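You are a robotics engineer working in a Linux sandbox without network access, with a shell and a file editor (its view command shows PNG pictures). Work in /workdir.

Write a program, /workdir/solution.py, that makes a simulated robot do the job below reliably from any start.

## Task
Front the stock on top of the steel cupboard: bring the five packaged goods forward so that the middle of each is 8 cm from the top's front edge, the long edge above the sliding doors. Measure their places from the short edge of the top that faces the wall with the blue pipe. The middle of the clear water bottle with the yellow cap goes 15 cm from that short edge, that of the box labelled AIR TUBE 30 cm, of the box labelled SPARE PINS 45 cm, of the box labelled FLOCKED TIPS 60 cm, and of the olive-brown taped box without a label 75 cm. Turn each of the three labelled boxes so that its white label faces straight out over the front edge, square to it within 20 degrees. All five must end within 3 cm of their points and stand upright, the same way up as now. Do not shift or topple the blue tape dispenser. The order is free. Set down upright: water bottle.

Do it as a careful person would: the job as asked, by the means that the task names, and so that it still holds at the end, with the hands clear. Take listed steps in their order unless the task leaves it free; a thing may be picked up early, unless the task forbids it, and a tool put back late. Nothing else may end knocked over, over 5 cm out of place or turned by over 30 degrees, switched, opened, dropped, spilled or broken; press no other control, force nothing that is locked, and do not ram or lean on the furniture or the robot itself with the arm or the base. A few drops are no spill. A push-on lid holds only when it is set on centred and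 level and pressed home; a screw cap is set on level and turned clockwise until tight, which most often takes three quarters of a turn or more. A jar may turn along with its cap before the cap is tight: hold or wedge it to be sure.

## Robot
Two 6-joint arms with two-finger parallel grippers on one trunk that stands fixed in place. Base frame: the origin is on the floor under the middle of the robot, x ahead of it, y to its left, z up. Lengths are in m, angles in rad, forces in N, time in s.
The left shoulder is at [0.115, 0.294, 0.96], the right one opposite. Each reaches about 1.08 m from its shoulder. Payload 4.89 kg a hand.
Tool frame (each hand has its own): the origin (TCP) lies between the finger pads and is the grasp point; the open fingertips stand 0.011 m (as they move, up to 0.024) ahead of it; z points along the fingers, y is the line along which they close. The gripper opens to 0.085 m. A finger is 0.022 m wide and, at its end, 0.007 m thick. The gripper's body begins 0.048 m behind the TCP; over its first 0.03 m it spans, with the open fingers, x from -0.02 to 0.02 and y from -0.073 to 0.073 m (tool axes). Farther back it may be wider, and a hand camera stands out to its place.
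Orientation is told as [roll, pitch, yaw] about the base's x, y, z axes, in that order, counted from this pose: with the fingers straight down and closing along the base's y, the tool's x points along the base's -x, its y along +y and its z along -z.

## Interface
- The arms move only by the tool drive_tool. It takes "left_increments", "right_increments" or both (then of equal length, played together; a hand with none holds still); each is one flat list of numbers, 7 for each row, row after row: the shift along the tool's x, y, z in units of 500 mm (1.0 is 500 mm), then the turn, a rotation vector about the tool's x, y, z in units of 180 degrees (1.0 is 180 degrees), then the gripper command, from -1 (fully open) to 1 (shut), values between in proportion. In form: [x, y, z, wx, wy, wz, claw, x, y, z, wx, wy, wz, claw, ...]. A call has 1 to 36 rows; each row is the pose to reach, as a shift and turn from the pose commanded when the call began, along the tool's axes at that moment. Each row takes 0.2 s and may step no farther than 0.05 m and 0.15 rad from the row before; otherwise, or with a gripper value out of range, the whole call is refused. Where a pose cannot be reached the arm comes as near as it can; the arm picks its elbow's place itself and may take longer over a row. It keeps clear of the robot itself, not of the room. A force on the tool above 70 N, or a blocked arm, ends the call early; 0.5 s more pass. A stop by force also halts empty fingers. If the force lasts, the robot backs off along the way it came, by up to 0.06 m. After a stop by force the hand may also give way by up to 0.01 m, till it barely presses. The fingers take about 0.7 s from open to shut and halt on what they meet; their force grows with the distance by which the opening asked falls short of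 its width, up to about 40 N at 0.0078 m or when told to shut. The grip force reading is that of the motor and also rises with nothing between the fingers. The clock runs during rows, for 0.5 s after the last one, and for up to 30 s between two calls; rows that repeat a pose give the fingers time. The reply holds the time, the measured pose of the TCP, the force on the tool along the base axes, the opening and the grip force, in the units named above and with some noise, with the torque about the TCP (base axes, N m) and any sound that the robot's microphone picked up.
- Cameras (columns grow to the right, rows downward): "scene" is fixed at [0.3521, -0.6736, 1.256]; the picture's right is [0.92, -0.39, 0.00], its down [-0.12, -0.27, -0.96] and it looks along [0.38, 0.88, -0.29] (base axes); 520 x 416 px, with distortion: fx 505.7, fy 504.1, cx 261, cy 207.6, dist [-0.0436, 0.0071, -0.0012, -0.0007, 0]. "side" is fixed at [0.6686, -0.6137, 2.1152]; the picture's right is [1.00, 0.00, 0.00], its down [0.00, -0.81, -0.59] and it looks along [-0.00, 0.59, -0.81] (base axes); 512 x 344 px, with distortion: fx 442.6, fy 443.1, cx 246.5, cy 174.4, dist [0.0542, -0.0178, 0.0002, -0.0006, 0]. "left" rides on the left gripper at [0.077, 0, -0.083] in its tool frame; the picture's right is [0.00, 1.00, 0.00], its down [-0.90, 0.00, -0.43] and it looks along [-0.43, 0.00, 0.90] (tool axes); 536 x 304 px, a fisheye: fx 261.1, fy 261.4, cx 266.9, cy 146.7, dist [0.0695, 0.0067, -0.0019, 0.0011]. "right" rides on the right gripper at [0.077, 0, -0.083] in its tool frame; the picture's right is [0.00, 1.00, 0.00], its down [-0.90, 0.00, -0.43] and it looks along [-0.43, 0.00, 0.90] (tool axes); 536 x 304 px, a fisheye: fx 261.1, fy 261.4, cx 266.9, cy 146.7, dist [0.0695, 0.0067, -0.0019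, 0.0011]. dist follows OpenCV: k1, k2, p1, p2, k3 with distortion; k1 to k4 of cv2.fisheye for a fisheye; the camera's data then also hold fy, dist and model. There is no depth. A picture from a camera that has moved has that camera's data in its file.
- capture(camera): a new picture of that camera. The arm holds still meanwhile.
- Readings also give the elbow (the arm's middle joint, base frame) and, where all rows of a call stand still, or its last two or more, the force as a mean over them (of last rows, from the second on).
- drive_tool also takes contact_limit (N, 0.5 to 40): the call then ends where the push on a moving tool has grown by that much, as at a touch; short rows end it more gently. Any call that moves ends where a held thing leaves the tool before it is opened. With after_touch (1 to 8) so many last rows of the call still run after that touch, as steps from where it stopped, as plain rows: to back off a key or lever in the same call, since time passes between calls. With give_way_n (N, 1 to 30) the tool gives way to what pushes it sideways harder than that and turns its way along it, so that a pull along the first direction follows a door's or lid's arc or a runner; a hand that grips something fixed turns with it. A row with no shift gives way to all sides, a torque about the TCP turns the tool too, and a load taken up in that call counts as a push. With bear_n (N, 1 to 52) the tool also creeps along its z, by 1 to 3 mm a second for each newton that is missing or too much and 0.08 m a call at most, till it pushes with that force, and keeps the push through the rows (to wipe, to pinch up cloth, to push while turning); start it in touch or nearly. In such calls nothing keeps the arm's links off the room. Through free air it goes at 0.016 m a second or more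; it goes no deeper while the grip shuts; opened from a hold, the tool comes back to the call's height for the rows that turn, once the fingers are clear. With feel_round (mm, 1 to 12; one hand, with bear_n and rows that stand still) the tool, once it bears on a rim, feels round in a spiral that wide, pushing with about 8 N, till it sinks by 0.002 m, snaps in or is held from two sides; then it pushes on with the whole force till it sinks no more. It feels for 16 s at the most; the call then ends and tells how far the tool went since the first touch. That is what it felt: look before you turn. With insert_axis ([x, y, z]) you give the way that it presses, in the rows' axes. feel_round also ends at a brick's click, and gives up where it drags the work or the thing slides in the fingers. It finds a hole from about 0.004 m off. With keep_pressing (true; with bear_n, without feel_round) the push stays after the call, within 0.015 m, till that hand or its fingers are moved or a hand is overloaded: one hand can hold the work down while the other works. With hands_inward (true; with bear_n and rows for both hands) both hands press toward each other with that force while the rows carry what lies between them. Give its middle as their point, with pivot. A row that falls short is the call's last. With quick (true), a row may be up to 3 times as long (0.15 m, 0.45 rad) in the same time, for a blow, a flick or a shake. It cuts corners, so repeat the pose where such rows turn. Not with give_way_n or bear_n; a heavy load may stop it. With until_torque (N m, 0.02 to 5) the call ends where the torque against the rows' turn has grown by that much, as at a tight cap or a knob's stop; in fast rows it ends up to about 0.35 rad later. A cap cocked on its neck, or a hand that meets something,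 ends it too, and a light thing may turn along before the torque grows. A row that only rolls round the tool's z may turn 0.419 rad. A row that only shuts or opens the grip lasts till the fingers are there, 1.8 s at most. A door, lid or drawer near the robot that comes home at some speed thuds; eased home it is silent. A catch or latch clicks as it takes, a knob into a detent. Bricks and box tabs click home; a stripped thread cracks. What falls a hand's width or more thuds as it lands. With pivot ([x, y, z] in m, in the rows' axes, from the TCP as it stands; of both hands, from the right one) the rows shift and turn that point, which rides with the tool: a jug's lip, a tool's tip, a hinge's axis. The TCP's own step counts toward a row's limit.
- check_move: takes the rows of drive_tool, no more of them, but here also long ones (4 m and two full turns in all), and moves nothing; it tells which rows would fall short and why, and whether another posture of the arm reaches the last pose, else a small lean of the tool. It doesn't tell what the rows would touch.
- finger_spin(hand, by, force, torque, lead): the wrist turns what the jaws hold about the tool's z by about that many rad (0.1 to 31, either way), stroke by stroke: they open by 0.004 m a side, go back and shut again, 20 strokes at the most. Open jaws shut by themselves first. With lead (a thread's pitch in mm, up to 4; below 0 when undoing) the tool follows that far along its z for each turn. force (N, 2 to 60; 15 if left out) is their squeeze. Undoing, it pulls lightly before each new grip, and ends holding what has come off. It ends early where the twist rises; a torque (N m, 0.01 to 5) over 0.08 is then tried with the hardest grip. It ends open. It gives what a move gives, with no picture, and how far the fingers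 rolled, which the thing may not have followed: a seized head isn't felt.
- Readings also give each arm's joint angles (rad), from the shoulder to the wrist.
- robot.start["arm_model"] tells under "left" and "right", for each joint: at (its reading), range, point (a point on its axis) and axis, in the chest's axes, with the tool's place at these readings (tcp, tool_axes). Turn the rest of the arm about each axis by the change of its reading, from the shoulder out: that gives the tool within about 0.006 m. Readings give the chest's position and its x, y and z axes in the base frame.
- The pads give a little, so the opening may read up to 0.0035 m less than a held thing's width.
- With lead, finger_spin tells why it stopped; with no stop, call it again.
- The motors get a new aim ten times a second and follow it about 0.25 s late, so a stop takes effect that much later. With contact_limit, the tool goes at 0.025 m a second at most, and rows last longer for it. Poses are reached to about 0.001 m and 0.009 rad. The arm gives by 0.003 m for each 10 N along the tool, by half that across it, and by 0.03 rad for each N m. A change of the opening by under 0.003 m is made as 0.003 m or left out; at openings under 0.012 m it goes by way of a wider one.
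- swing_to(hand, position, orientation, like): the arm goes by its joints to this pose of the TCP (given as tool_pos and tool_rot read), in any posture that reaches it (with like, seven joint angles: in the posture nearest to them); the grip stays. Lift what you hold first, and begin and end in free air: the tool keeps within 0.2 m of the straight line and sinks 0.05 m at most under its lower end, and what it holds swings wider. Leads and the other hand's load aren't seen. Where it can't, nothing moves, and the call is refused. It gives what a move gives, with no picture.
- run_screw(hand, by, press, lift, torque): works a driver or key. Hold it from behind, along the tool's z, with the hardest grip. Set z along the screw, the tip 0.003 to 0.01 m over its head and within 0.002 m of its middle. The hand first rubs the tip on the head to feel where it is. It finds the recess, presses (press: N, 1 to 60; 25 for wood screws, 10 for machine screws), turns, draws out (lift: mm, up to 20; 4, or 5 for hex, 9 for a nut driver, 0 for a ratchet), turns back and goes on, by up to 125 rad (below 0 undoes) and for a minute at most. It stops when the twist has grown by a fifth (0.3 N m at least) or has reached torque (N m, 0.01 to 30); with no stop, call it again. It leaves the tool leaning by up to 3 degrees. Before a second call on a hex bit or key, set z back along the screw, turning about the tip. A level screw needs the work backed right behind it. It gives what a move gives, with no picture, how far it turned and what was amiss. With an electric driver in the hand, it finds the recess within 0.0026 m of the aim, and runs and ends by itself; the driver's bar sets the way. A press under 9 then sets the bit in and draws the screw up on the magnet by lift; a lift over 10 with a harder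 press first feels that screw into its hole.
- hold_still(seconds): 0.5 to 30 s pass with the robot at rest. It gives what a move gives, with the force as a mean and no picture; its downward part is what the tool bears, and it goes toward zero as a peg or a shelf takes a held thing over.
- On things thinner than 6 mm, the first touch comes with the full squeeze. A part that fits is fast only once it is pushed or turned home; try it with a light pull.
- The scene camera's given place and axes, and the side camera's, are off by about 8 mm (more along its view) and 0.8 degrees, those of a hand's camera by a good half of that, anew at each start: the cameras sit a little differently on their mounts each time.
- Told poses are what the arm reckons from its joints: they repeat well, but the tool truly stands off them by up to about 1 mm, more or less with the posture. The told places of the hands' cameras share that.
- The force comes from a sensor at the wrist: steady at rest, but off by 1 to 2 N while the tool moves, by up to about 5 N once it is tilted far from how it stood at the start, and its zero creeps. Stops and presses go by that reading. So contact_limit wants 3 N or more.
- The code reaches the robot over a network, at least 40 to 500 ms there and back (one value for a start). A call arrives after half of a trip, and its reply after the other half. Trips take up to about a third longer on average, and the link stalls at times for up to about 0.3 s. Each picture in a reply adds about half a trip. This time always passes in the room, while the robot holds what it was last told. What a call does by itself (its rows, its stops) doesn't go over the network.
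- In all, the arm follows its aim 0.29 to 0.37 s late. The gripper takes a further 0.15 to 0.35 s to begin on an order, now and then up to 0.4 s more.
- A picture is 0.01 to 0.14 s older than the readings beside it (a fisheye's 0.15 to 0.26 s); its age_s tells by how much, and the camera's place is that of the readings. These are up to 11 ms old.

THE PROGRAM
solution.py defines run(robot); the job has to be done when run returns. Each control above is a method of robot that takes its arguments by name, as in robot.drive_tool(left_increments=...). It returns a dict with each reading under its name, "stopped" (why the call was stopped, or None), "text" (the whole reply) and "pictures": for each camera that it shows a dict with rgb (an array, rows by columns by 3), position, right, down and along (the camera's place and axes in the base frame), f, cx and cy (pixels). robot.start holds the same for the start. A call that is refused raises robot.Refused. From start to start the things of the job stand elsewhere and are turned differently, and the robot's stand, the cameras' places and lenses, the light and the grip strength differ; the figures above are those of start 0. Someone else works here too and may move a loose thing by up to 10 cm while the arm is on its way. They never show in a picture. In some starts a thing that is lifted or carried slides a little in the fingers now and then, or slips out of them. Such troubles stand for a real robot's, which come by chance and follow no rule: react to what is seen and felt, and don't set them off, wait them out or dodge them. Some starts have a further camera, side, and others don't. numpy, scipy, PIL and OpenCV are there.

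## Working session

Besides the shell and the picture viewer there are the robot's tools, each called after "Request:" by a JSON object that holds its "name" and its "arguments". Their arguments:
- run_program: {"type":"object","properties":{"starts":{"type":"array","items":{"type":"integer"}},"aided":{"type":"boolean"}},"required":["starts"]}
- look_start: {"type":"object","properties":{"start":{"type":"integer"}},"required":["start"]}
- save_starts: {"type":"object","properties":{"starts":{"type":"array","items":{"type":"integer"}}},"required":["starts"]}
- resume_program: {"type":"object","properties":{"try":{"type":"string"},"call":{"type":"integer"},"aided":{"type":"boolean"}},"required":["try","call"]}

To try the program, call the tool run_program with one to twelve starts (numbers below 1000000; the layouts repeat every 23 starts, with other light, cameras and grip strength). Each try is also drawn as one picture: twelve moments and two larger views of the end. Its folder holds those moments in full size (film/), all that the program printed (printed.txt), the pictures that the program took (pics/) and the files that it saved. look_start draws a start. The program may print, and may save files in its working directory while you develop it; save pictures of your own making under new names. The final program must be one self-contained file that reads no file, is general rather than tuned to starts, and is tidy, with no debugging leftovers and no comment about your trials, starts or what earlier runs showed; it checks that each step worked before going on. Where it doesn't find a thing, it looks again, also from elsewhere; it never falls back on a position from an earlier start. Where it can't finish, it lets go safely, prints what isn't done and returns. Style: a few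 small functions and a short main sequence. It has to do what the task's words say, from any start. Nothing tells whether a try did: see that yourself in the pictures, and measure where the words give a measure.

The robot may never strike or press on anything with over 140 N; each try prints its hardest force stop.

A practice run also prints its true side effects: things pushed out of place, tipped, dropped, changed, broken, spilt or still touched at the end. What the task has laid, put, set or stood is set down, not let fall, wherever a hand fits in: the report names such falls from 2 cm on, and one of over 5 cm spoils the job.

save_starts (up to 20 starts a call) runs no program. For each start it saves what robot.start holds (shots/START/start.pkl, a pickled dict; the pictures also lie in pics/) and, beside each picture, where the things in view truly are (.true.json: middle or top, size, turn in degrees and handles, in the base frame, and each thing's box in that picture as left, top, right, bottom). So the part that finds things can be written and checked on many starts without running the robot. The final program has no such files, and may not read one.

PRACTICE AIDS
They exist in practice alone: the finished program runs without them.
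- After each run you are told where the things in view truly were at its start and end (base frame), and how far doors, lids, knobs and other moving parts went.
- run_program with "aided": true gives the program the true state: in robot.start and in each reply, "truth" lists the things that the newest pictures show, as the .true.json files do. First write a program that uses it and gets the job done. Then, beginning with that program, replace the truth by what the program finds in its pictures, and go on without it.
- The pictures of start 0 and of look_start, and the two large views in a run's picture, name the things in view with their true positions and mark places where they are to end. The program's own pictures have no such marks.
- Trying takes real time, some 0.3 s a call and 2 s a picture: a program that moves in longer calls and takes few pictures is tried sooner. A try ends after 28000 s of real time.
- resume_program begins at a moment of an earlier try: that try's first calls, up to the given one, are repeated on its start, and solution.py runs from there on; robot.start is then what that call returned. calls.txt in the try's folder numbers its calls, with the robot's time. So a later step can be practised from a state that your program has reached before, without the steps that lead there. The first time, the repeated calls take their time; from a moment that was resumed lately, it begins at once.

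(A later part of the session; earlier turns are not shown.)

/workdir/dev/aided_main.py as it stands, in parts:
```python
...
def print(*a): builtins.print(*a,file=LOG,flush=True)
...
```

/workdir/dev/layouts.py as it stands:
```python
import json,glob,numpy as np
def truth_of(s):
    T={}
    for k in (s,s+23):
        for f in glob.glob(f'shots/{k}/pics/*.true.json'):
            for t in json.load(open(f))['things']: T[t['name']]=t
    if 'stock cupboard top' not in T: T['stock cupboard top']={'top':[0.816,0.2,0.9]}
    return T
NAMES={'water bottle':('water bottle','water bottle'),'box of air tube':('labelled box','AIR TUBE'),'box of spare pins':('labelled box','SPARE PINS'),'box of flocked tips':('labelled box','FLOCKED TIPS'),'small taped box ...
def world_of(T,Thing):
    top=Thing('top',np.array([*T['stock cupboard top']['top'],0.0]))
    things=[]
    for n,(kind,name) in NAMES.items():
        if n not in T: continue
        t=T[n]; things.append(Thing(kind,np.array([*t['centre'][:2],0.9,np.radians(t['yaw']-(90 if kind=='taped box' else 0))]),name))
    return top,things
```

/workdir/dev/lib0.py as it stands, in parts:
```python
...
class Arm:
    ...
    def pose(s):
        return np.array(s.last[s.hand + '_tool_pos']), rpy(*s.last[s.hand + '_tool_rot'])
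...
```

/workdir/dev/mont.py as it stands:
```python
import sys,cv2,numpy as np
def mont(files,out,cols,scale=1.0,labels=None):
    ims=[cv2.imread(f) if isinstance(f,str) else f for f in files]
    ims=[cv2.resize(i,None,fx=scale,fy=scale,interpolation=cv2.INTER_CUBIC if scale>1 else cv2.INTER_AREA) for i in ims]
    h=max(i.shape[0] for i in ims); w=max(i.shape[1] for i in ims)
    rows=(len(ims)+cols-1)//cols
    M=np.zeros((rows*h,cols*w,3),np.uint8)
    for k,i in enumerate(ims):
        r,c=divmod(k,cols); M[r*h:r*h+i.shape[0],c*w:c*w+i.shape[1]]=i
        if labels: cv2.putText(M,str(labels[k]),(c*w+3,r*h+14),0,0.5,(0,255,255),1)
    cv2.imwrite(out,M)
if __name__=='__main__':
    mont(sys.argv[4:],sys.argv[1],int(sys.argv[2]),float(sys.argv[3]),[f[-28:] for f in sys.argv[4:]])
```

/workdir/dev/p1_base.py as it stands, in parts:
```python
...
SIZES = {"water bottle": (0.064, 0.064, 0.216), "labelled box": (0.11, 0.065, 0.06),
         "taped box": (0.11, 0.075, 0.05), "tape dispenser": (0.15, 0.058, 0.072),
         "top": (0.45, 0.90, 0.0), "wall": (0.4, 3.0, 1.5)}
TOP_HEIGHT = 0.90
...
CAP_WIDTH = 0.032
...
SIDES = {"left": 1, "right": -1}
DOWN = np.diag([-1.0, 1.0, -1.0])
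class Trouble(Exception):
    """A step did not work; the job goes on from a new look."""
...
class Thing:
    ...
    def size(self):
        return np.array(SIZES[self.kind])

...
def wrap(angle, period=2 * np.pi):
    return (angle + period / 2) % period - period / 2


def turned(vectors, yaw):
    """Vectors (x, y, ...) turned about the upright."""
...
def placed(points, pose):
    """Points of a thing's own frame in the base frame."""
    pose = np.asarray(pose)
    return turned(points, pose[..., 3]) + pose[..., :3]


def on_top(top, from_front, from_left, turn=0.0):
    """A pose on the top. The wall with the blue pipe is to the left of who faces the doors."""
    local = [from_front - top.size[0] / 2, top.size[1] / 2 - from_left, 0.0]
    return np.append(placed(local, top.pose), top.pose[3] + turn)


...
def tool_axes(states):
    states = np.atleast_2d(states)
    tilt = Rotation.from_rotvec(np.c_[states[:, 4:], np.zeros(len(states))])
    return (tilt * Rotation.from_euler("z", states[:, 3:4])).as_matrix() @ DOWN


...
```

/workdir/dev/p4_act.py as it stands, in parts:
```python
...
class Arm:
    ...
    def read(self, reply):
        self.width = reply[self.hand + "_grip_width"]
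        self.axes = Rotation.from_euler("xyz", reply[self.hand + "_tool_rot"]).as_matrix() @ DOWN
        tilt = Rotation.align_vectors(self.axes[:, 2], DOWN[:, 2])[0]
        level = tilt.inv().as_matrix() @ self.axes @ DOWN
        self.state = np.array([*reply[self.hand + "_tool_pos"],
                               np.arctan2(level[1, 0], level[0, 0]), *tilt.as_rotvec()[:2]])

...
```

```bash
cd /workdir; cat > dev/t_col.py <<'E'
import sys,pickle,glob,json
sys.path.insert(0,'dev')
exec(open('dev/p1_base.py').read())
from layouts import *
def proj(pic,P):
    C=np.array([pic['right'],pic['down'],pic['along']]); Q=(P-pic['position'])@C.T
    K=np.array([[pic['f'],0,pic['cx']],[0,pic['fy'],pic['cy']],[0,0,1]])
    return cv2.fisheye.distortPoints((Q[...,:2]/Q[...,2:]).reshape(-1,1,2),K,np.array(pic['dist'])).reshape(-1,2)
pics=[]; S=set()
for s in range(40):
    d=pickle.load(open(f'shots/{s}/start.pkl','rb'))
    for h in SIDES:
        p=d['pictures'][h]; R=Rotation.from_euler('xyz',d[h+'_tool_rot']).as_matrix()@DOWN
        S.add((p['f'],p['cx'],p['model'],p['rgb'].shape,tuple(((p['position']-d[h+'_tool_pos'])@R).round(3)+0)))
        pics.append((f's{s}{h[0]}',p,truth_of(s%23)))
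print(S)
for f in sorted(glob.glob('runs/008*/shots.pkl')):
    for k,sh in enumerate(pickle.load(open(f,'rb'))): pics.append((f[14:16]+sh['cam'][0],sh['pic'],sh['truth']))
import collections
D=collections.defaultdict(list)
for name,p,T in pics:
    top,things=world_of(T,Thing)
    im=cv2.GaussianBlur(p['rgb'].astype('f'),(0,0),1.0); L=im.mean(2)
    grey=np.median((im/(L[...,None]+1e-3))[(L>np.percentile(L,45))&(L<235)],axis=0); im=im/grey
    for t in things:
        h=t.size
        pts={'top':[0,0.27*h[1],h[2]],'mid':[0,0,h[2]],'end+':[h[0]/2,0,h[2]/2],'end-':[-h[0]/2,0,h[2]/2],'side-':[0,-h[1]/2,h[2]*.42 if t.kind=='taped box' else h[2]*.7],'side+':[0,h[1]/2,h[2]/2]}
        nrm={'top':[0,0,1],'mid':[0,0,1],'end+':[1,0,0],'end-':[-1,0,0],'side-':[0,-1,0],'side+':[0,1,0]}
        for k,q in pts.items():
            if t.kind=='water bottle' and k!='mid': continue
            if t.kind=='tape dispenser' and k=='top': continue
            P=placed(q,t.pose); v=p['position']-P; v/=np.linalg.norm(v)
            if turned(nrm[k],t.pose[3])@v<0.45 or v@p['along']>-0.5: continue
            u=proj(p,P[None])[0]
            if not(5<u[0]<530 and 5<u[1]<185 or 195<u[0]<340 and 5<u[1]<298): continue
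            c=im[int(u[1]+.5),int(u[0]+.5)]
            D[t.kind,k if k in('top','mid') or (k=='side-' and t.kind=='labelled box') else 'side'].append([c.mean(),(c[0]-c[1])/c.mean(),(c[1]-c[2])/c.mean()])
    for fx,fy in product((0.03,0.1),(0.1,0.4,0.85)):
        u=proj(p,on_top(top,fx,fy)[None,:3])[0]
        if 5<u[0]<530 and 5<u[1]<185: c=im[int(u[1]),int(u[0])]; D['table',''].append([c.mean(),(c[0]-c[1])/c.mean(),(c[1]-c[2])/c.mean()])
np.set_printoptions(precision=2,suppress=True,linewidth=200)
for k,v in D.items():
    v=np.array(v); print(k,len(v),*[np.percentile(v[:,i],[2,10,50,90,98]) for i in range(3)])
E
python3 dev/t_col.py; python3 - <<'E'
import pickle,sys,glob
sys.path.insert(0,'/workdir/dev')
from mont import mont
import cv2
sh=pickle.load(open('/workdir/runs/008_start21/shots.pkl','rb'))
mont([s['pic']['rgb'][...,::-1].copy() for s in sh[:12]],'/workdir/dev/m.png',3,1.0,[s['cam']+' '+s['tag'] for s in sh[:12]])
E
```

```text
{(261.1, 266.9, 'fisheye', (304, 536, 3), (np.float64(0.077), np.float64(-0.001), np.float64(-0.083))), (261.1, 266.9, 'fisheye', (304, 536, 3), (np.float64(0.076), np.float64(0.0), np.float64(-0.083))), (261.1, 266.9, 'fisheye', (304, 536, 3), (np.float64(0.077), np.float64(0.0), np.float64(-0.083))), (261.1, 266.9, 'fisheye', (304, 536, 3), (np.float64(0.078), np.float64(0.0), np.float64(-0.082))), (261.1, 266.9, 'fisheye', (304, 536, 3), (np.float64(0.076), np.float64(-0.001), np.float64(-0.083))), (261.1, 266.9, 'fisheye', (304, 536, 3), (np.float64(0.077), np.float64(0.001), np.float64(-0.083))), (261.1, 266.9, 'fisheye', (304, 536, 3), (np.float64(0.076), np.float64(0.001), np.float64(-0.083))), (261.1, 266.9, 'fisheye', (304, 536, 3), (np.float64(0.077), np.float64(0.0), np.float64(-0.082))), (261.1, 266.9, 'fisheye', (304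, 536, 3), (np.float64(0.077), np.float64(-0.001), np.float64(-0.082))), (261.1, 266.9, 'fisheye', (304, 536, 3), (np.float64(0.077), np.float64(0.001), np.float64(-0.082))), (261.1, 266.9, 'fisheye', (304, 536, 3), (np.float64(0.079), np.float64(0.0), np.float64(-0.082))), (261.1, 266.9, 'fisheye', (304, 536, 3), (np.float64(0.078), np.float64(-0.001), np.float64(-0.083))), (261.1, 266.9, 'fisheye', (304, 536, 3), (np.float64(0.078), np.float64(0.0), np.float64(-0.083))), (261.1, 266.9, 'fisheye', (304, 536, 3), (np.float64(0.078), np.float64(0.001), np.float64(-0.083)))}Traceback (most recent call last):
  File "/workdir/dev/t_col.py", line 22, in <module>
    top,things=world_of(T,Thing)
               ~~~~~~~~^^^^^^^^^
  File "/workdir/dev/layouts.py", line 11, in world_of
    top=Thing('top',np.array([*T['stock cupboard top']['top'],0.0]))
                               ~^^^^^^^^^^^^^^^^^^^^^^
KeyError: 'stock cupboard top'
```

View /workdir/dev/m.png

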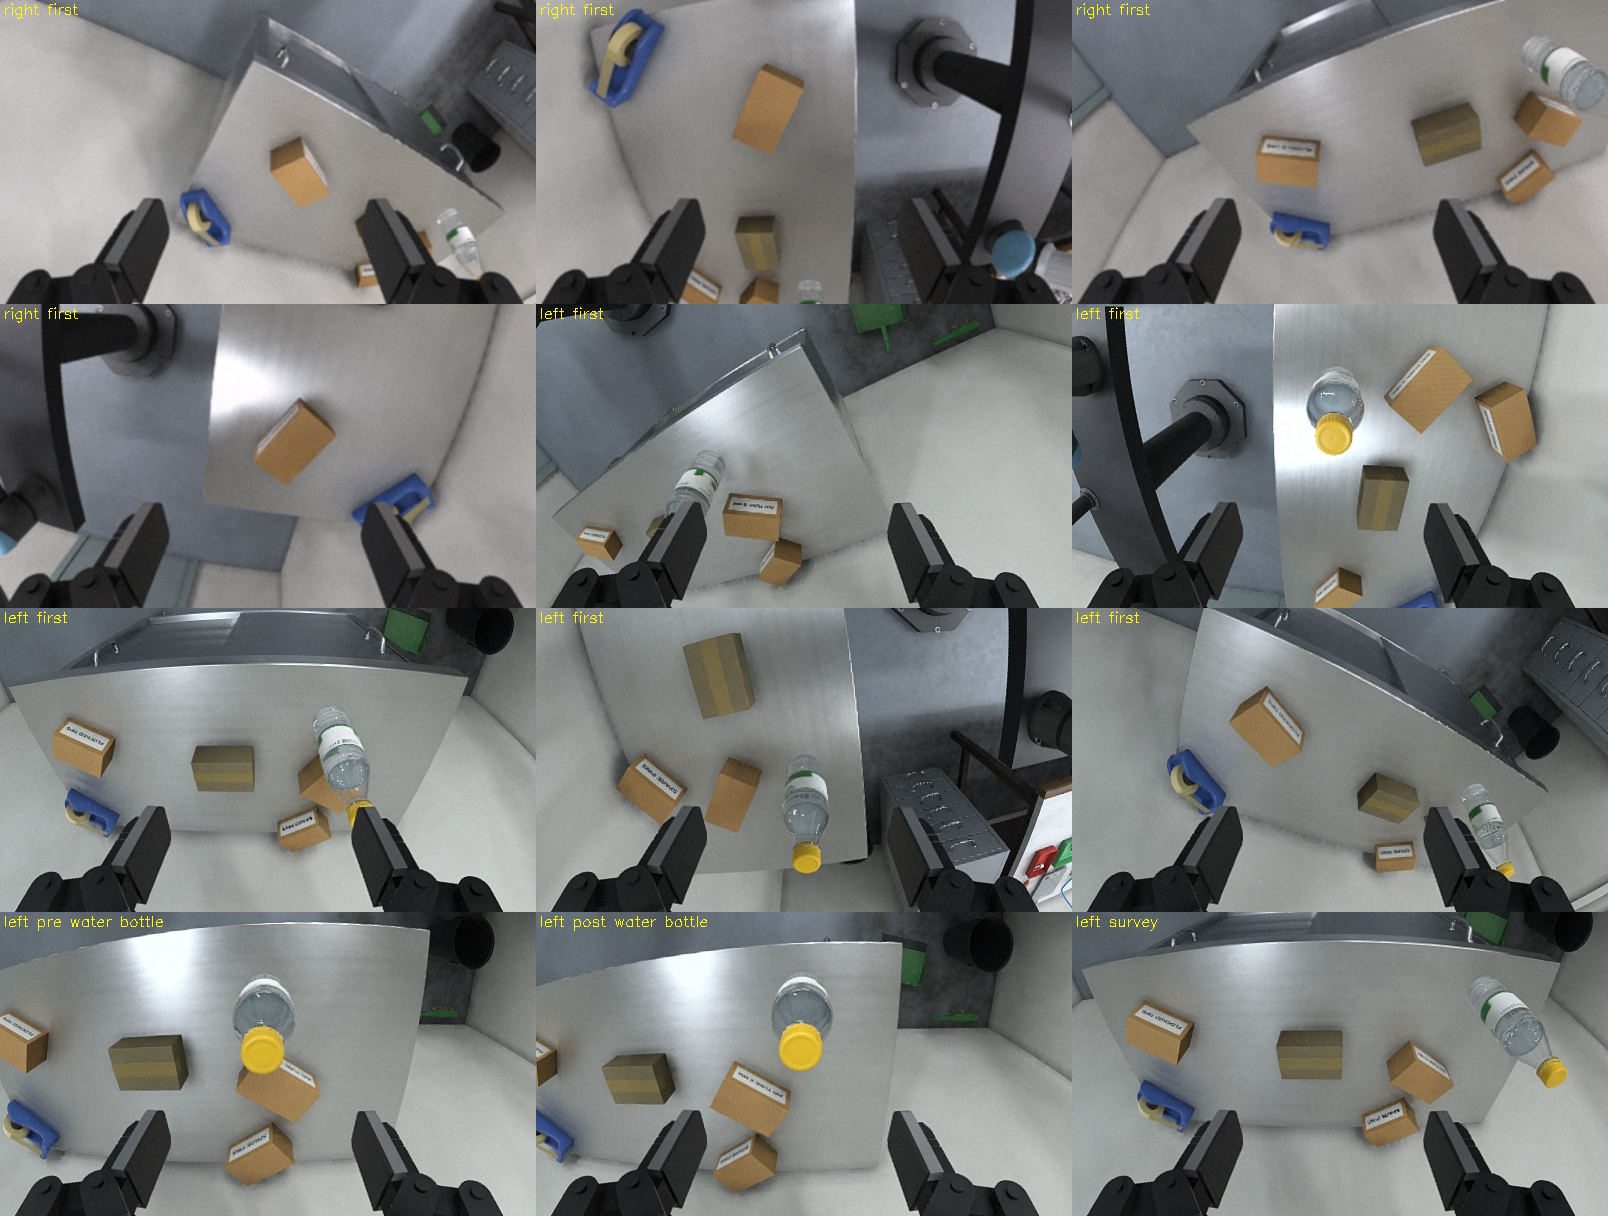

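```bash
cd /workdir; python3 - <<'E'
s=open('dev/layouts.py').read()
s=s.replace("top=Thing('top',np.array([*T['stock cupboard top']['top'],0.0]))","top=Thing('top',np.array([*T.get('stock cupboard top',{'top':[0.816,0.2,0.9]})['top'],0.0]))")
open('dev/layouts.py','w').write(s)
s=open('dev/t_col.py').read().replace("print(S)\n","")
s+='''
from mont import mont
crops=collections.defaultdict(list)
for name,p,T in pics[80:]:
    top,things=world_of(T,Thing)
    for t in things:
        if t.kind!='labelled box': continue
        P=placed([0,-0.0325,0.03],t.pose); v=p['position']-P; d=np.linalg.norm(v); c=turned([0,-1,0],t.pose[3])@v/d
        u=proj(p,P[None])[0]
        if c<0.4 or -v@p['along']/d<0.5 or not(30<u[0]<500 and 20<u[1]<180): continue
        X,Z=np.meshgrid(np.arange(-0.065,0.065,0.0005),np.arange(0.07,-0.01,-0.0005))
        uv=proj(p,placed(np.stack([X,X*0-0.0325,Z],-1),t.pose).reshape(-1,3)).reshape(X.shape+(2,)).astype('f')
        crops[t.name].append((d/c**0.5,cv2.remap(p['rgb'][...,::-1],uv[...,0],uv[...,1],cv2.INTER_CUBIC),'%s d%.2f c%.2f'%(name,d,c)))
ims=[];lab=[]
for n,v in crops.items():
    v.sort(key=lambda e:e[0])
    for i in np.linspace(0,len(v)-1,5).astype(int): ims.append(v[i][1]); lab.append(v[i][2])
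mont(ims,'dev/m.png',5,1.0,lab)
'''
open('dev/t_col.py','w').write(s)
E
python3 dev/t_col.py
```

```text
('labelled box', 'side-') 143 [102.16 120.52 149.52 192.76 211.68] [-0.01 -0.    0.01  0.13  0.18] [-0.02 -0.01  0.01  0.15  0.25]
('table', '') 717 [ 83.68 109.1  140.52 202.28 249.53] [-0.05 -0.01 -0.    0.03  0.28] [-0.05 -0.03  0.01  0.05  0.36]
('tape dispenser', 'mid') 46 [ 94.7  108.77 128.43 163.39 177.46] [0.03 0.04 0.06 0.09 0.1 ] [0.11 0.15 0.23 0.31 0.35]
('tape dispenser', 'side') 92 [ 43.8   48.23  74.8   98.08 115.24] [-0.29 -0.27 -0.22  0.02  0.07] [-0.7  -0.68 -0.59  0.08  0.25]
('water bottle', 'mid') 57 [109.28 116.41 135.64 161.46 168.1 ] [0.16 0.24 0.28 0.29 0.29] [0.7  0.81 0.83 0.93 0.94]
('labelled box', 'top') 331 [ 84.45  95.99 116.88 145.62 158.74] [0.24 0.26 0.28 0.3  0.31] [0.32 0.34 0.35 0.36 0.37]
('labelled box', 'mid') 328 [ 85.49  96.44 116.   145.42 157.34] [0.26 0.26 0.28 0.31 0.32] [0.33 0.34 0.36 0.37 0.38]
('labelled box', 'side') 134 [ 40.67  49.19  69.79  99.85 117.29] [0.26 0.28 0.29 0.32 0.34] [0.31 0.34 0.36 0.4  0.42]
('taped box', 'side') 101 [29.87 40.6  59.5  82.16 89.72] [0.08 0.09 0.1  0.13 0.25] [0.22 0.23 0.24 0.3  0.35]
('taped box', 'top') 95 [ 63.34  74.34  95.74 111.95 125.89] [0.08 0.09 0.1  0.12 0.13] [0.22 0.23 0.24 0.29 0.33]
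('taped box', 'mid') 97 [ 71.7   82.12 101.67 124.01 137.17] [0.11 0.12 0.14 0.15 0.15] [0.3  0.34 0.37 0.39 0.41]
```

View /workdir/dev/m.png

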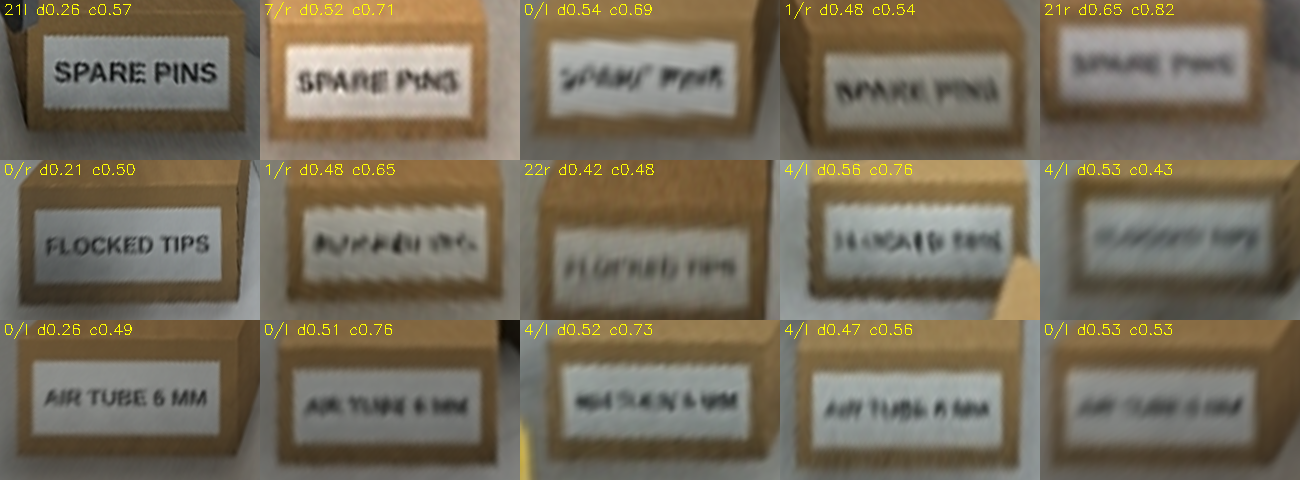

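```bash
cd /workdir; cat > dev/p3_see.py <<'E'


# ---------------------------------------------------------------- pictures

def prism(kind):
    """Foot corners, and lower and upper height, of the part of a thing that shows its colour."""
    if kind == "water bottle":
        ring = turned([CAP_WIDTH / 2, 0, 0], np.linspace(0, 2 * np.pi, 16, endpoint=False))
        return ring, 0.196, 0.215
    corners = np.array([[1, 1, 0], [-1, 1, 0], [-1, -1, 0], [1, -1, 0]]) * SIZES[kind] / 2
    return corners, 0.0, 0.04 if kind == "tape dispenser" else SIZES[kind][2]


def hull_points(thing):
    """Points whose hull holds the whole thing."""
    ring = prism(thing.kind)[0]
    levels = [(1, 0.0), (1, thing.size[2])]
    if thing.kind == "water bottle":
        levels = [(2, 0.0), (2, 0.15), (1, thing.size[2])]
    ring = np.r_[ring, (ring + np.roll(ring, 1, axis=0)) / 2]
    return placed(np.concatenate([ring * scale + [0, 0, z] for scale, z in levels]), thing.pose)


def convex_parts(mask):
    filled = np.zeros(mask.shape, np.uint8)
    for contour in cv2.findContours(mask.astype(np.uint8), cv2.RETR_EXTERNAL, cv2.CHAIN_APPROX_SIMPLE)[0]:
        cv2.fillConvexPoly(filled, cv2.convexHull(contour), 1)
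    return filled > 0


def sample(image, pixels):
    return ndimage.map_coordinates(image, [pixels[..., 1], pixels[..., 0]], output=float,
                                   order=0 if image.dtype == bool else 1)


class Picture:
    """A picture from an open hand. `mount` is its camera's shift and turn from the told place."""

    def __init__(self, shot, tool, mount):
        self.shot, self.mount = shot, mount
        rgb = shot["rgb"].astype(np.float32) + 1
        light = rgb.mean(axis=2)
        steel = (light >= np.percentile(light, 45)) & (light <= np.percentile(light, 90))
        rgb /= np.median(rgb[steel] / light[steel][:, None], axis=0)
        self.light = rgb.mean(axis=2)
        red, green, blue = np.moveaxis(cv2.GaussianBlur(rgb, (0, 0), 0.8), 2, 0)
        self.tints = {"labelled box": red - blue, "taped box": red - blue,
                      "water bottle": green - blue, "tape dispenser": blue - red}
        light = (red + green + blue) / 3 + 3
        self.masks = self.colour_masks((red - green) / light, (green - blue) / light)
        fingers = [np.array(list(product(*box))) * [1, side, 1] for side in (-1, 1) for box in (
            [(-0.011, 0.011), (0.0425, 0.052), (-0.03, 0.011)],
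            [(-0.014, 0.014), (0.04, 0.076), (-0.06, -0.03)])]
        self.free = ~self.covered([tool[:3] + part @ tool_axes(tool)[0].T for part in fingers], 8)

    @staticmethod
    def colour_masks(redness, yellowness):
        warmth, patch = redness + yellowness, np.ones((3, 3), bool)
        card = (warmth > 0.3) & (redness > 0.58 * yellowness) & (redness < 1.6 * yellowness)
        olive = (warmth > 0.17) & (redness > 0.18 * yellowness) & (redness < 0.62 * yellowness)
        yellow = (yellowness > 0.58) & (redness > 0.05)
        return {"labelled box": ndimage.binary_fill_holes(ndimage.binary_closing(card, patch, 2)),
                "taped box": ndimage.binary_closing(ndimage.binary_opening(olive & ~yellow, patch), patch, 2),
                "water bottle": ndimage.binary_closing(yellow, patch),
                "tape dispenser": convex_parts(ndimage.binary_opening(warmth < -0.48, patch))}

    def frame(self):
        axes = np.array([self.shot["right"], self.shot["down"], self.shot["along"]])
        return self.shot["position"] + self.mount[:3] @ axes, cv2.Rodrigues(self.mount[3:])[0] @ axes

    def pixels(self, points):
        eye, axes = self.frame()
        x, y, z = np.moveaxis((points - eye) @ axes.T, -1, 0)
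        out = np.hypot(x, y) + 1e-9
        angle = np.minimum(np.arctan2(out, z), 1.4)
        scale = angle * np.polyval([*self.shot["dist"][3::-1], 1], angle ** 2) / out
        return np.stack([self.shot["cx"] + self.shot["f"] * scale * x,
                         self.shot["cy"] + self.shot["fy"] * scale * y], -1)

    def covered(self, clouds, margin):
        """The pixels that the hulls of these sets of points cover."""
        mask = np.zeros(self.light.shape, np.uint8)
        for points in clouds:
            hull = cv2.convexHull(self.pixels(points).round().astype(np.int32))
            cv2.fillConvexPoly(mask, hull, 1)
            cv2.polylines(mask, [hull], True, 1, 2 * margin)
        return mask > 0

    def clear_of(self, things):
        """The pixels that neither the fingers nor these things hide."""
        return self.free & ~self.covered([hull_points(thing) for thing in things], 3)


# ---------------------------------------------------------------- finding the top and the things

def contrast(pictures, points, step):
    """How much brighter the pictures get over the step, as a mean along each row of points."""
    rises, seen = [], []
    for picture in pictures:
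        before, after = (picture.pixels(points + sign * np.asarray(step)) for sign in (-1, 1))
        seen.append(sample(picture.free, before) * sample(picture.free, after))
        rises.append(np.log((sample(picture.light, after) + 5) / (sample(picture.light, before) + 5)))
    return np.clip(rises, -0.2, 0.2), np.array(seen)


def find_top(pictures):
    """The top's pose from its front edge and its two short edges."""
    def line_scores(points, step, either_way):
        rises, seen = contrast(pictures, points, step)
        rises = np.abs(rises) if either_way else rises
        return (rises * seen).sum(axis=(0, 2)) / (seen.sum(axis=(0, 2)) + 20)

    depth, width, _ = SIZES["top"]
    fronts = np.array([[x, 0.2, TOP_HEIGHT, yaw] for x, yaw in
                       product(np.arange(0.42, 0.72, 0.002), np.arange(-0.1, 0.101, 0.01))])
    edge = np.outer(np.linspace(-0.3, 0.3, 25), [0, 1, 0])
    front_scores = line_scores(placed(edge, fronts[:, None]), [0.003, 0, 0], False)
    front = fronts[np.argmax(front_scores)]
    middles = np.outer(np.arange(-0.2, 0.2, 0.002), [0, 1, 0])
    edge = np.outer(np.linspace(0.01, 0.25, 25), [1, 0, 0])
    end_scores = sum(line_scores(placed(middles[:, None] + edge + [0, side * width / 2, 0], front),
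                                 [0, 0.003, 0], True) for side in (-1, 1))
    if front_scores.max() < 0.07 or end_scores.max() < 0.1:
        raise Trouble("the top's edges were not found")
    middle = placed(middles[np.argmax(end_scores)] + [depth / 2, 0, 0], front)
    return Thing("top", np.append(middle, front[3]))


def footprint_map(pictures, kind, grid, known):
    """For each point of the top, from -1 to 1, how surely such a thing stands on it."""
    _, low, high = prism(kind)
    column = np.stack([grid + [0, 0, low + part * (high - low)] for part in (0.15, 0.85)])
    votes = voters = 0.0
    for picture in pictures:
        pixels, own = picture.pixels(column), picture.masks[kind]
        others = np.any([mask for key, mask in picture.masks.items() if key != kind], axis=0)
        seen = sample(picture.clear_of(known) & (own | ~others), pixels) > 0
        shown = sample(own, pixels) > 0
        yes, no = (seen & shown).all(axis=0), (seen & ~shown).any(axis=0)
        weight = np.linalg.norm(grid - picture.frame()[0], axis=-1) ** -2 / 5
        votes, voters = votes + weight * yes - weight * no, voters + weight * (yes | no)
    return (votes / (voters + 0.2)).astype(np.float32)


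def find_kind(pictures, top, kind, count, known):
    """Rough poses of up to `count` things of this kind."""
    cell = 0.004
    local = np.stack(np.meshgrid(np.arange(-0.27, 0.26, cell), np.arange(-0.49, 0.49, cell), [0.0],
                                 indexing="ij"), -1)[:, :, 0]
    grid = placed(local, top.pose)
    sure, half = footprint_map(pictures, kind, grid, known), prism(kind)[0].max(axis=0)[:2]
    window = np.stack(np.meshgrid(*[np.arange(-23, 24) * cell] * 2, indexing="ij"), -1)
    yaws = np.arange(0, np.pi, np.pi / (1 if kind == "water bottle" else 24))
    beyond = [(np.abs(turned(window, -yaw)) - half).max(axis=-1) for yaw in yaws]
    shapes = [(b < 0) / (b < 0).sum() for b in beyond]
    rims = [((b > 0) & (b < 0.01)) / ((b > 0) & (b < 0.01)).sum() for b in beyond]
    found = []
    for _ in range(count):
        scores = np.array([cv2.filter2D(sure, -1, shape - 0.3 * rim) for shape, rim in zip(shapes, rims)])
        k, i, j = np.unravel_index(np.argmax(scores), scores.shape)
        if scores[k, i, j] < (0.0 if kind == "water bottle" else 0.3):
            break
        found.append(Thing(kind, np.append(grid[i, j], top.pose[3] + yaws[k]), kind))
        sure[(np.abs(turned(grid - grid[i, j], -found[-1].pose[3]))[..., :2] < half).all(axis=-1)] = -1
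    return found


def find_things(pictures, top):
    things = []
    for kind, count in (("water bottle", 1), ("tape dispenser", 1), ("taped box", 1), ("labelled box", 3)):
        things += find_kind(pictures, top, kind, count, things[:2])
    return things


def outline(thing, eye):
    """Points on the thing's outline as seen from the eye, and its directions there (own frame)."""
    corners, low, high = prism(thing.kind)
    eye = turned(eye - thing.pose[:3], -thing.pose[3])
    nexts, up = np.roll(corners, -1, axis=0), np.array([0, 0, 1.0])
    faces = np.sum(np.cross(nexts - corners, up) * (eye - corners), axis=1) > 0
    edges = []
    for k, (corner, following) in enumerate(zip(corners, nexts)):
        height = low if faces[k] else high
        edges.append((corner + height * up, following + height * up))
        if faces[k] != faces[k - 1]:
            edges.append((corner + low * up, corner + high * up))
    points, directions = [], []
    for start, end in edges:
        count = max(1, round(np.linalg.norm(end - start) / 0.008))
        points.append(start + np.outer((np.arange(count) + 0.5) / count, end - start))
        directions.append(np.tile((end - start) / np.linalg.norm(end - start), (count, 1)))
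    return np.concatenate(points), np.concatenate(directions)


def edge_marks(picture, thing, clear, reach):
    """Look across the outline for the edge of the thing's colour, up to `reach` pixels off.

    Gives the points that found one, the normals there, where the edge lies along each
    normal, and how many points were in view."""
    points, directions = outline(thing, picture.frame()[0])
    pixels = picture.pixels(placed(points, thing.pose))
    along = picture.pixels(placed(points + 0.001 * directions, thing.pose)) - pixels
    normals = turned(along, np.pi / 2) / (np.linalg.norm(along, axis=1, keepdims=True) + 1e-9)
    normals *= np.sign(np.sum(normals * (pixels - pixels.mean(axis=0)), axis=1))[:, None]
    offsets = np.arange(-reach - 2.5, reach + 2.6, 0.5)
    lines = pixels[:, None] + offsets[:, None] * normals[:, None]
    tint, inside = sample(picture.tints[thing.kind], lines), sample(picture.masks[thing.kind], lines)
    falls = tint[:, 3:-7] - tint[:, 7:-3]
    at_rim = inside[:, :-10] * (1 - inside[:, 10:])
    best = np.clip(np.argmax(falls * at_rim, axis=1), 1, falls.shape[1] - 2)
    before, peak, after = (falls[np.arange(len(best)), best + k] for k in (-1, 0, 1))
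    shift = offsets[best + 5] + 0.25 * np.clip(
        (after - before) / np.maximum(2 * peak - before - after, 1e-3), -1, 1)
    in_view = sample(clear, lines).all(axis=1)
    good = in_view & (peak > 3) & at_rim.any(axis=1)
    return points[good], normals[good], (np.sum(pixels * normals, axis=1) + shift)[good], in_view.sum()


def fit(pictures, things, mounts=()):
    """Move the things' poses, and these camera mounts, till the outlines lie on the edges.

    Gives for each thing how many outline points then lie on an edge and how many are in view."""
    unknowns = [(thing.pose, k, spread) for thing in things for k, spread in ((0, 0.03), (1, 0.03), (3, 0.3))]
    unknowns += [(mount, k, 0.004 if k < 3 else 0.008) for mount in mounts for k in range(6)]
    spreads = np.array([spread for _, _, spread in unknowns])
    pairs = list(product(pictures, things))
    clears = [picture.clear_of([t for t in things if t is not thing and thing.kind != "water bottle"])
              for picture, thing in pairs]

    def misses(picture, thing, points, normals, edges, _):
        return np.sum(picture.pixels(placed(points, thing.pose)) * normals, axis=1) - edges

    for reach in (12, 10, 7, 5, 3, 3, 3):
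        marks = [(*pair, *edge_marks(*pair, clear, reach)) for pair, clear in zip(pairs, clears)]
        rows, wanted = [np.diag(1 / spreads)], [np.array(
            [-values[k] / spread if len(values) == 6 else 0.0 for values, k, spread in unknowns])]
        for mark in marks:
            miss, slopes = misses(*mark), np.zeros((len(mark[2]), len(unknowns)))
            for column, (values, k, _) in enumerate(unknowns):
                if values is mark[1].pose or (values is mark[0].mount and mark[1].kind != "tape dispenser"):
                    values[k] += 1e-5
                    slopes[:, column] = (misses(*mark) - miss) / 1e-5
                    values[k] -= 1e-5
            rough = 3 if mark[1].kind == "tape dispenser" else 1
            weights = 1 / np.hypot(rough, 4 * miss / reach)
            rows.append(slopes * weights[:, None])
            wanted.append(-miss * weights)
        step = np.linalg.lstsq(np.concatenate(rows), np.concatenate(wanted), rcond=None)[0]
        for (values, k, _), change in zip(unknowns, step):
            values[k] += change
    return {thing: np.sum([(np.sum(np.abs(misses(*mark)) < 2), mark[-1]) for mark in marks
                           if mark[1] is thing], axis=0) for thing in things}
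E
cat > dev/ev.py <<'E'
import sys,pickle,glob,time
sys.path.insert(0,'dev')
exec(''.join(open(f'dev/{p}.py').read() for p in ('p1_base','p2_plan','p3_see')))
from layouts import *
from mont import mont
np.set_printoptions(precision=1,suppress=True,linewidth=220)
def tool_of(shot):
    C=np.array([shot['right'],shot['down'],shot['along']]); Ct=np.array([[0,1,0],[-0.903,0,-0.43],[-0.43,0,0.903]])
    R=Rotation.from_matrix(C.T@Ct).as_matrix(); p=shot['position']-R@[0.077,0,-0.083]
    tilt=Rotation.align_vectors(R[:,2],DOWN[:,2])[0]; lv=tilt.inv().as_matrix()@R@DOWN
    return np.array([*p,np.arctan2(lv[1,0],lv[0,0]),*tilt.as_rotvec()[:2]])
def errs(things,T,sup=None):
    top,tr=world_of(T,Thing); out=[]
    for t in tr:
        c=[x for x in things if x.kind==t.kind]
        if not c: out.append((t.name,None,None,None)); continue
        x=min(c,key=lambda x:np.hypot(*(x.pose-t.pose)[:2]))
        out.append((t.name,(x.pose-t.pose)[:2]*1000,0 if t.kind=='water bottle' else np.degrees(wrap(x.pose[3]-t.pose[3],np.pi)),None if sup is None else sup[x]))
    return out
def show(e): return ' | '.join('%s %s'%(n[:3],'MISSING' if d is None else '%.1f,%.1f,%.0f %s'%(*d,a,'' if s is None else '%d/%d'%tuple(s))) for n,d,a,s in e)
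def overlay(p,things):
    im=cv2.resize(p.shot['rgb'][...,::-1].copy(),None,fx=2,fy=2)
    im[~cv2.resize(p.free.astype('uint8'),None,fx=2,fy=2).astype(bool),0]=160
    for t in things:
        for u in p.pixels(placed(outline(t,p.frame()[0])[0],t.pose)): cv2.circle(im,(int(2*u[0]+1),int(2*u[1]+1)),1,(0,255,0),-1)
    return im
if __name__=='__main__':
  for f in sorted(glob.glob(sys.argv[1]+'/shots.pkl')):
    sh=pickle.load(open(f,'rb')); mounts={h:np.zeros(6) for h in SIDES}; t0=time.time()
    first=[s for s in sh if s['tag']=='first']; T=first[-1]['truth']
    pics=[Picture(s['pic'],tool_of(s['pic']),mounts[s['cam']]) for s in first]
    top=find_top(pics); things=find_things(pics,top)
    print(f,'top',(top.pose-world_of(T,Thing)[0].pose)*1000); print('  rough',show(errs(things,T)))
    sup=fit(pics,things,mounts.values()); top=find_top(pics)
    print('  fine ',show(errs(things,T,sup))); print('  top',(top.pose-world_of(T,Thing)[0].pose)*1000,'mounts',[m*1000 for m in mounts.values()],'%.1fs'%(time.time()-t0))
    if len(sys.argv)>2:
      for s in sh[len(first):]:
        p=Picture(s['pic'],tool_of(s['pic']),mounts[s['cam']])
        if s['tag'].startswith('pre'):
            _,th=world_of(s['truth'],Thing)
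            for t in th: t.pose+=[0.003,-0.003,0,0.04]
            sup=fit([p],th); print('    pre',show([e for e in errs(th,s['truth'],sup) if e[0]==s['tag'][4:]]))
        if s['tag']=='survey':
            th=find_things([p],top); sup=fit([p],th); print('    sur',show(errs(th,s['truth'],sup)))
E
export OMP_NUM_THREADS=1 OPENBLAS_NUM_THREADS=1; python3 dev/ev.py 'runs/008*'
```

```text
runs/008_start0/shots.pkl top [ 5.  2.  0. -0.]
  rough wat 4.0,-1.0,0  | AIR 5.0,-6.0,-10  | SPA -1.0,3.0,2  | FLO 6.0,0.0,-1  | tap 1.0,0.0,0  | tap 0.0,1.0,-1 
  fine  wat 4.7,-1.6,0 20/20 | AIR -0.7,0.8,-0 246/296 | SPA -1.2,0.7,-0 360/410 | FLO -0.6,0.3,0 271/311 | tap -0.1,1.2,0 233/242 | tap 2.0,1.4,-0 254/418
  top [ 5.  0.  0. -0.] mounts [array([-0.5, -0.1, -0.5, -0.6,  4.2,  2.2]), array([-1.7,  0.5, -2.7,  5.7, -5.2, -1.8])] 1.9s
runs/008_start1/shots.pkl top [ 7.  2.  0. -0.]
  rough wat 5.0,2.0,0  | AIR 5.0,-5.0,-2  | SPA 7.0,5.0,2  | FLO 7.0,-1.0,7  | tap -1.0,0.0,0  | tap -6.0,7.0,2 
  fine  wat -0.8,3.3,0 65/84 | AIR 0.6,3.5,0 257/286 | SPA 0.1,1.7,-0 343/380 | FLO 0.4,0.1,0 161/170 | tap 1.0,1.4,-0 345/349 | tap 2.9,1.6,-1 223/333
  top [ 5.  2.  0. -0.] mounts [array([ 3.2, -5. , -4.7,  4.2,  2.3,  2.7]), array([  0.1,   1.3, -10.9,  -4.2,  -2.9,  -5.4])] 1.7s
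runs/008_start21/shots.pkl top [ 3.  0.  0. -0.]
  rough wat 2.0,3.0,0  | AIR 4.0,-4.0,-2  | SPA 10.0,5.0,2  | FLO 2.0,-5.0,0  | tap 4.0,2.0,0  | tap 2.0,1.0,5 
  fine  wat -0.8,1.6,0 36/40 | AIR -0.3,1.7,0 232/246 | SPA -0.2,1.4,0 307/346 | FLO -1.1,1.1,-0 386/431 | tap -0.2,1.1,0 344/349 | tap 3.5,0.3,-0 211/320
  top [ 5.  2.  0. -0.] mounts [array([ 4.1, -1.9,  3.2,  3.2,  2.7,  3.2]), array([ 3.5,  2.8,  9.5, -6.4,  8. , -1. ])] 1.8s
runs/008_start22/shots.pkl top [ 5. -8.  0. -0.]
  rough wat 2.0,-3.0,0  | AIR 2.0,-8.0,-2  | SPA 9.0,1.0,2  | FLO 1.0,-3.0,0  | tap 3.0,0.0,0  | tap -5.0,-5.0,0 
  fine  wat 0.6,-0.2,0 39/40 | AIR 2.2,0.1,-0 128/131 | SPA 0.8,-0.5,-0 325/363 | FLO 0.5,-0.4,0 347/392 | tap 1.3,-1.6,-0 273/282 | tap 3.6,-0.5,-1 205/351
  top [ 7.  0.  0. -0.] mounts [array([ 2.2,  0.3, -4. , -7.2, -9.1,  7.9]), array([5.9, 6.7, 5.7, 0.1, 8.4, 2.4])] 1.7s
runs/008_start4/shots.pkl top [ 3.  0.  0. -0.]
  rough wat 81.0,-673.0,0  | AIR 5.0,-5.0,-2  | SPA 2.0,2.0,2  | FLO 7.0,-3.0,0  | tap 1.0,0.0,0  | tap -5.0,2.0,5 
  fine  wat 81.0,-673.0,0 0/0 | AIR -0.2,1.4,0 319/364 | SPA -0.9,1.0,0 353/407 | FLO -0.8,1.2,0 294/338 | tap -0.1,1.2,0 307/325 | tap 1.2,-1.3,-1 182/310
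  top [ 5.  2.  0. -0.] mounts [array([ 1.3,  3.1,  2.1, -4.5, -2.7,  0.6]), array([-0.6,  1.8,  2.6, -7.7,  3.4,  0.8])] 1.7s
runs/008_start7/shots.pkl top [ 4.   4.5  0.  20. ]
  rough wat 4.3,-5.5,0  | AIR 2.6,-2.1,-1  | SPA -2.3,-1.4,4  | FLO 1.7,1.1,1  | tap 0.5,4.2,1  | tap -5.9,3.1,-3 
  fine  wat -0.9,1.3,0 34/40 | AIR -1.1,2.3,0 185/219 | SPA -1.1,1.6,0 329/332 | FLO -0.9,1.0,0 424/464 | tap -0.2,1.7,0 324/325 | tap 2.2,1.8,2 217/383
  top [ 3.  2.  0. -0.] mounts [array([ 5. , -3.8,  5.6,  2.1,  1.8, -1.8]), array([ 0.2,  0.2, -3.9,  1.3,  9.1, -8.3])] 1.8s
```

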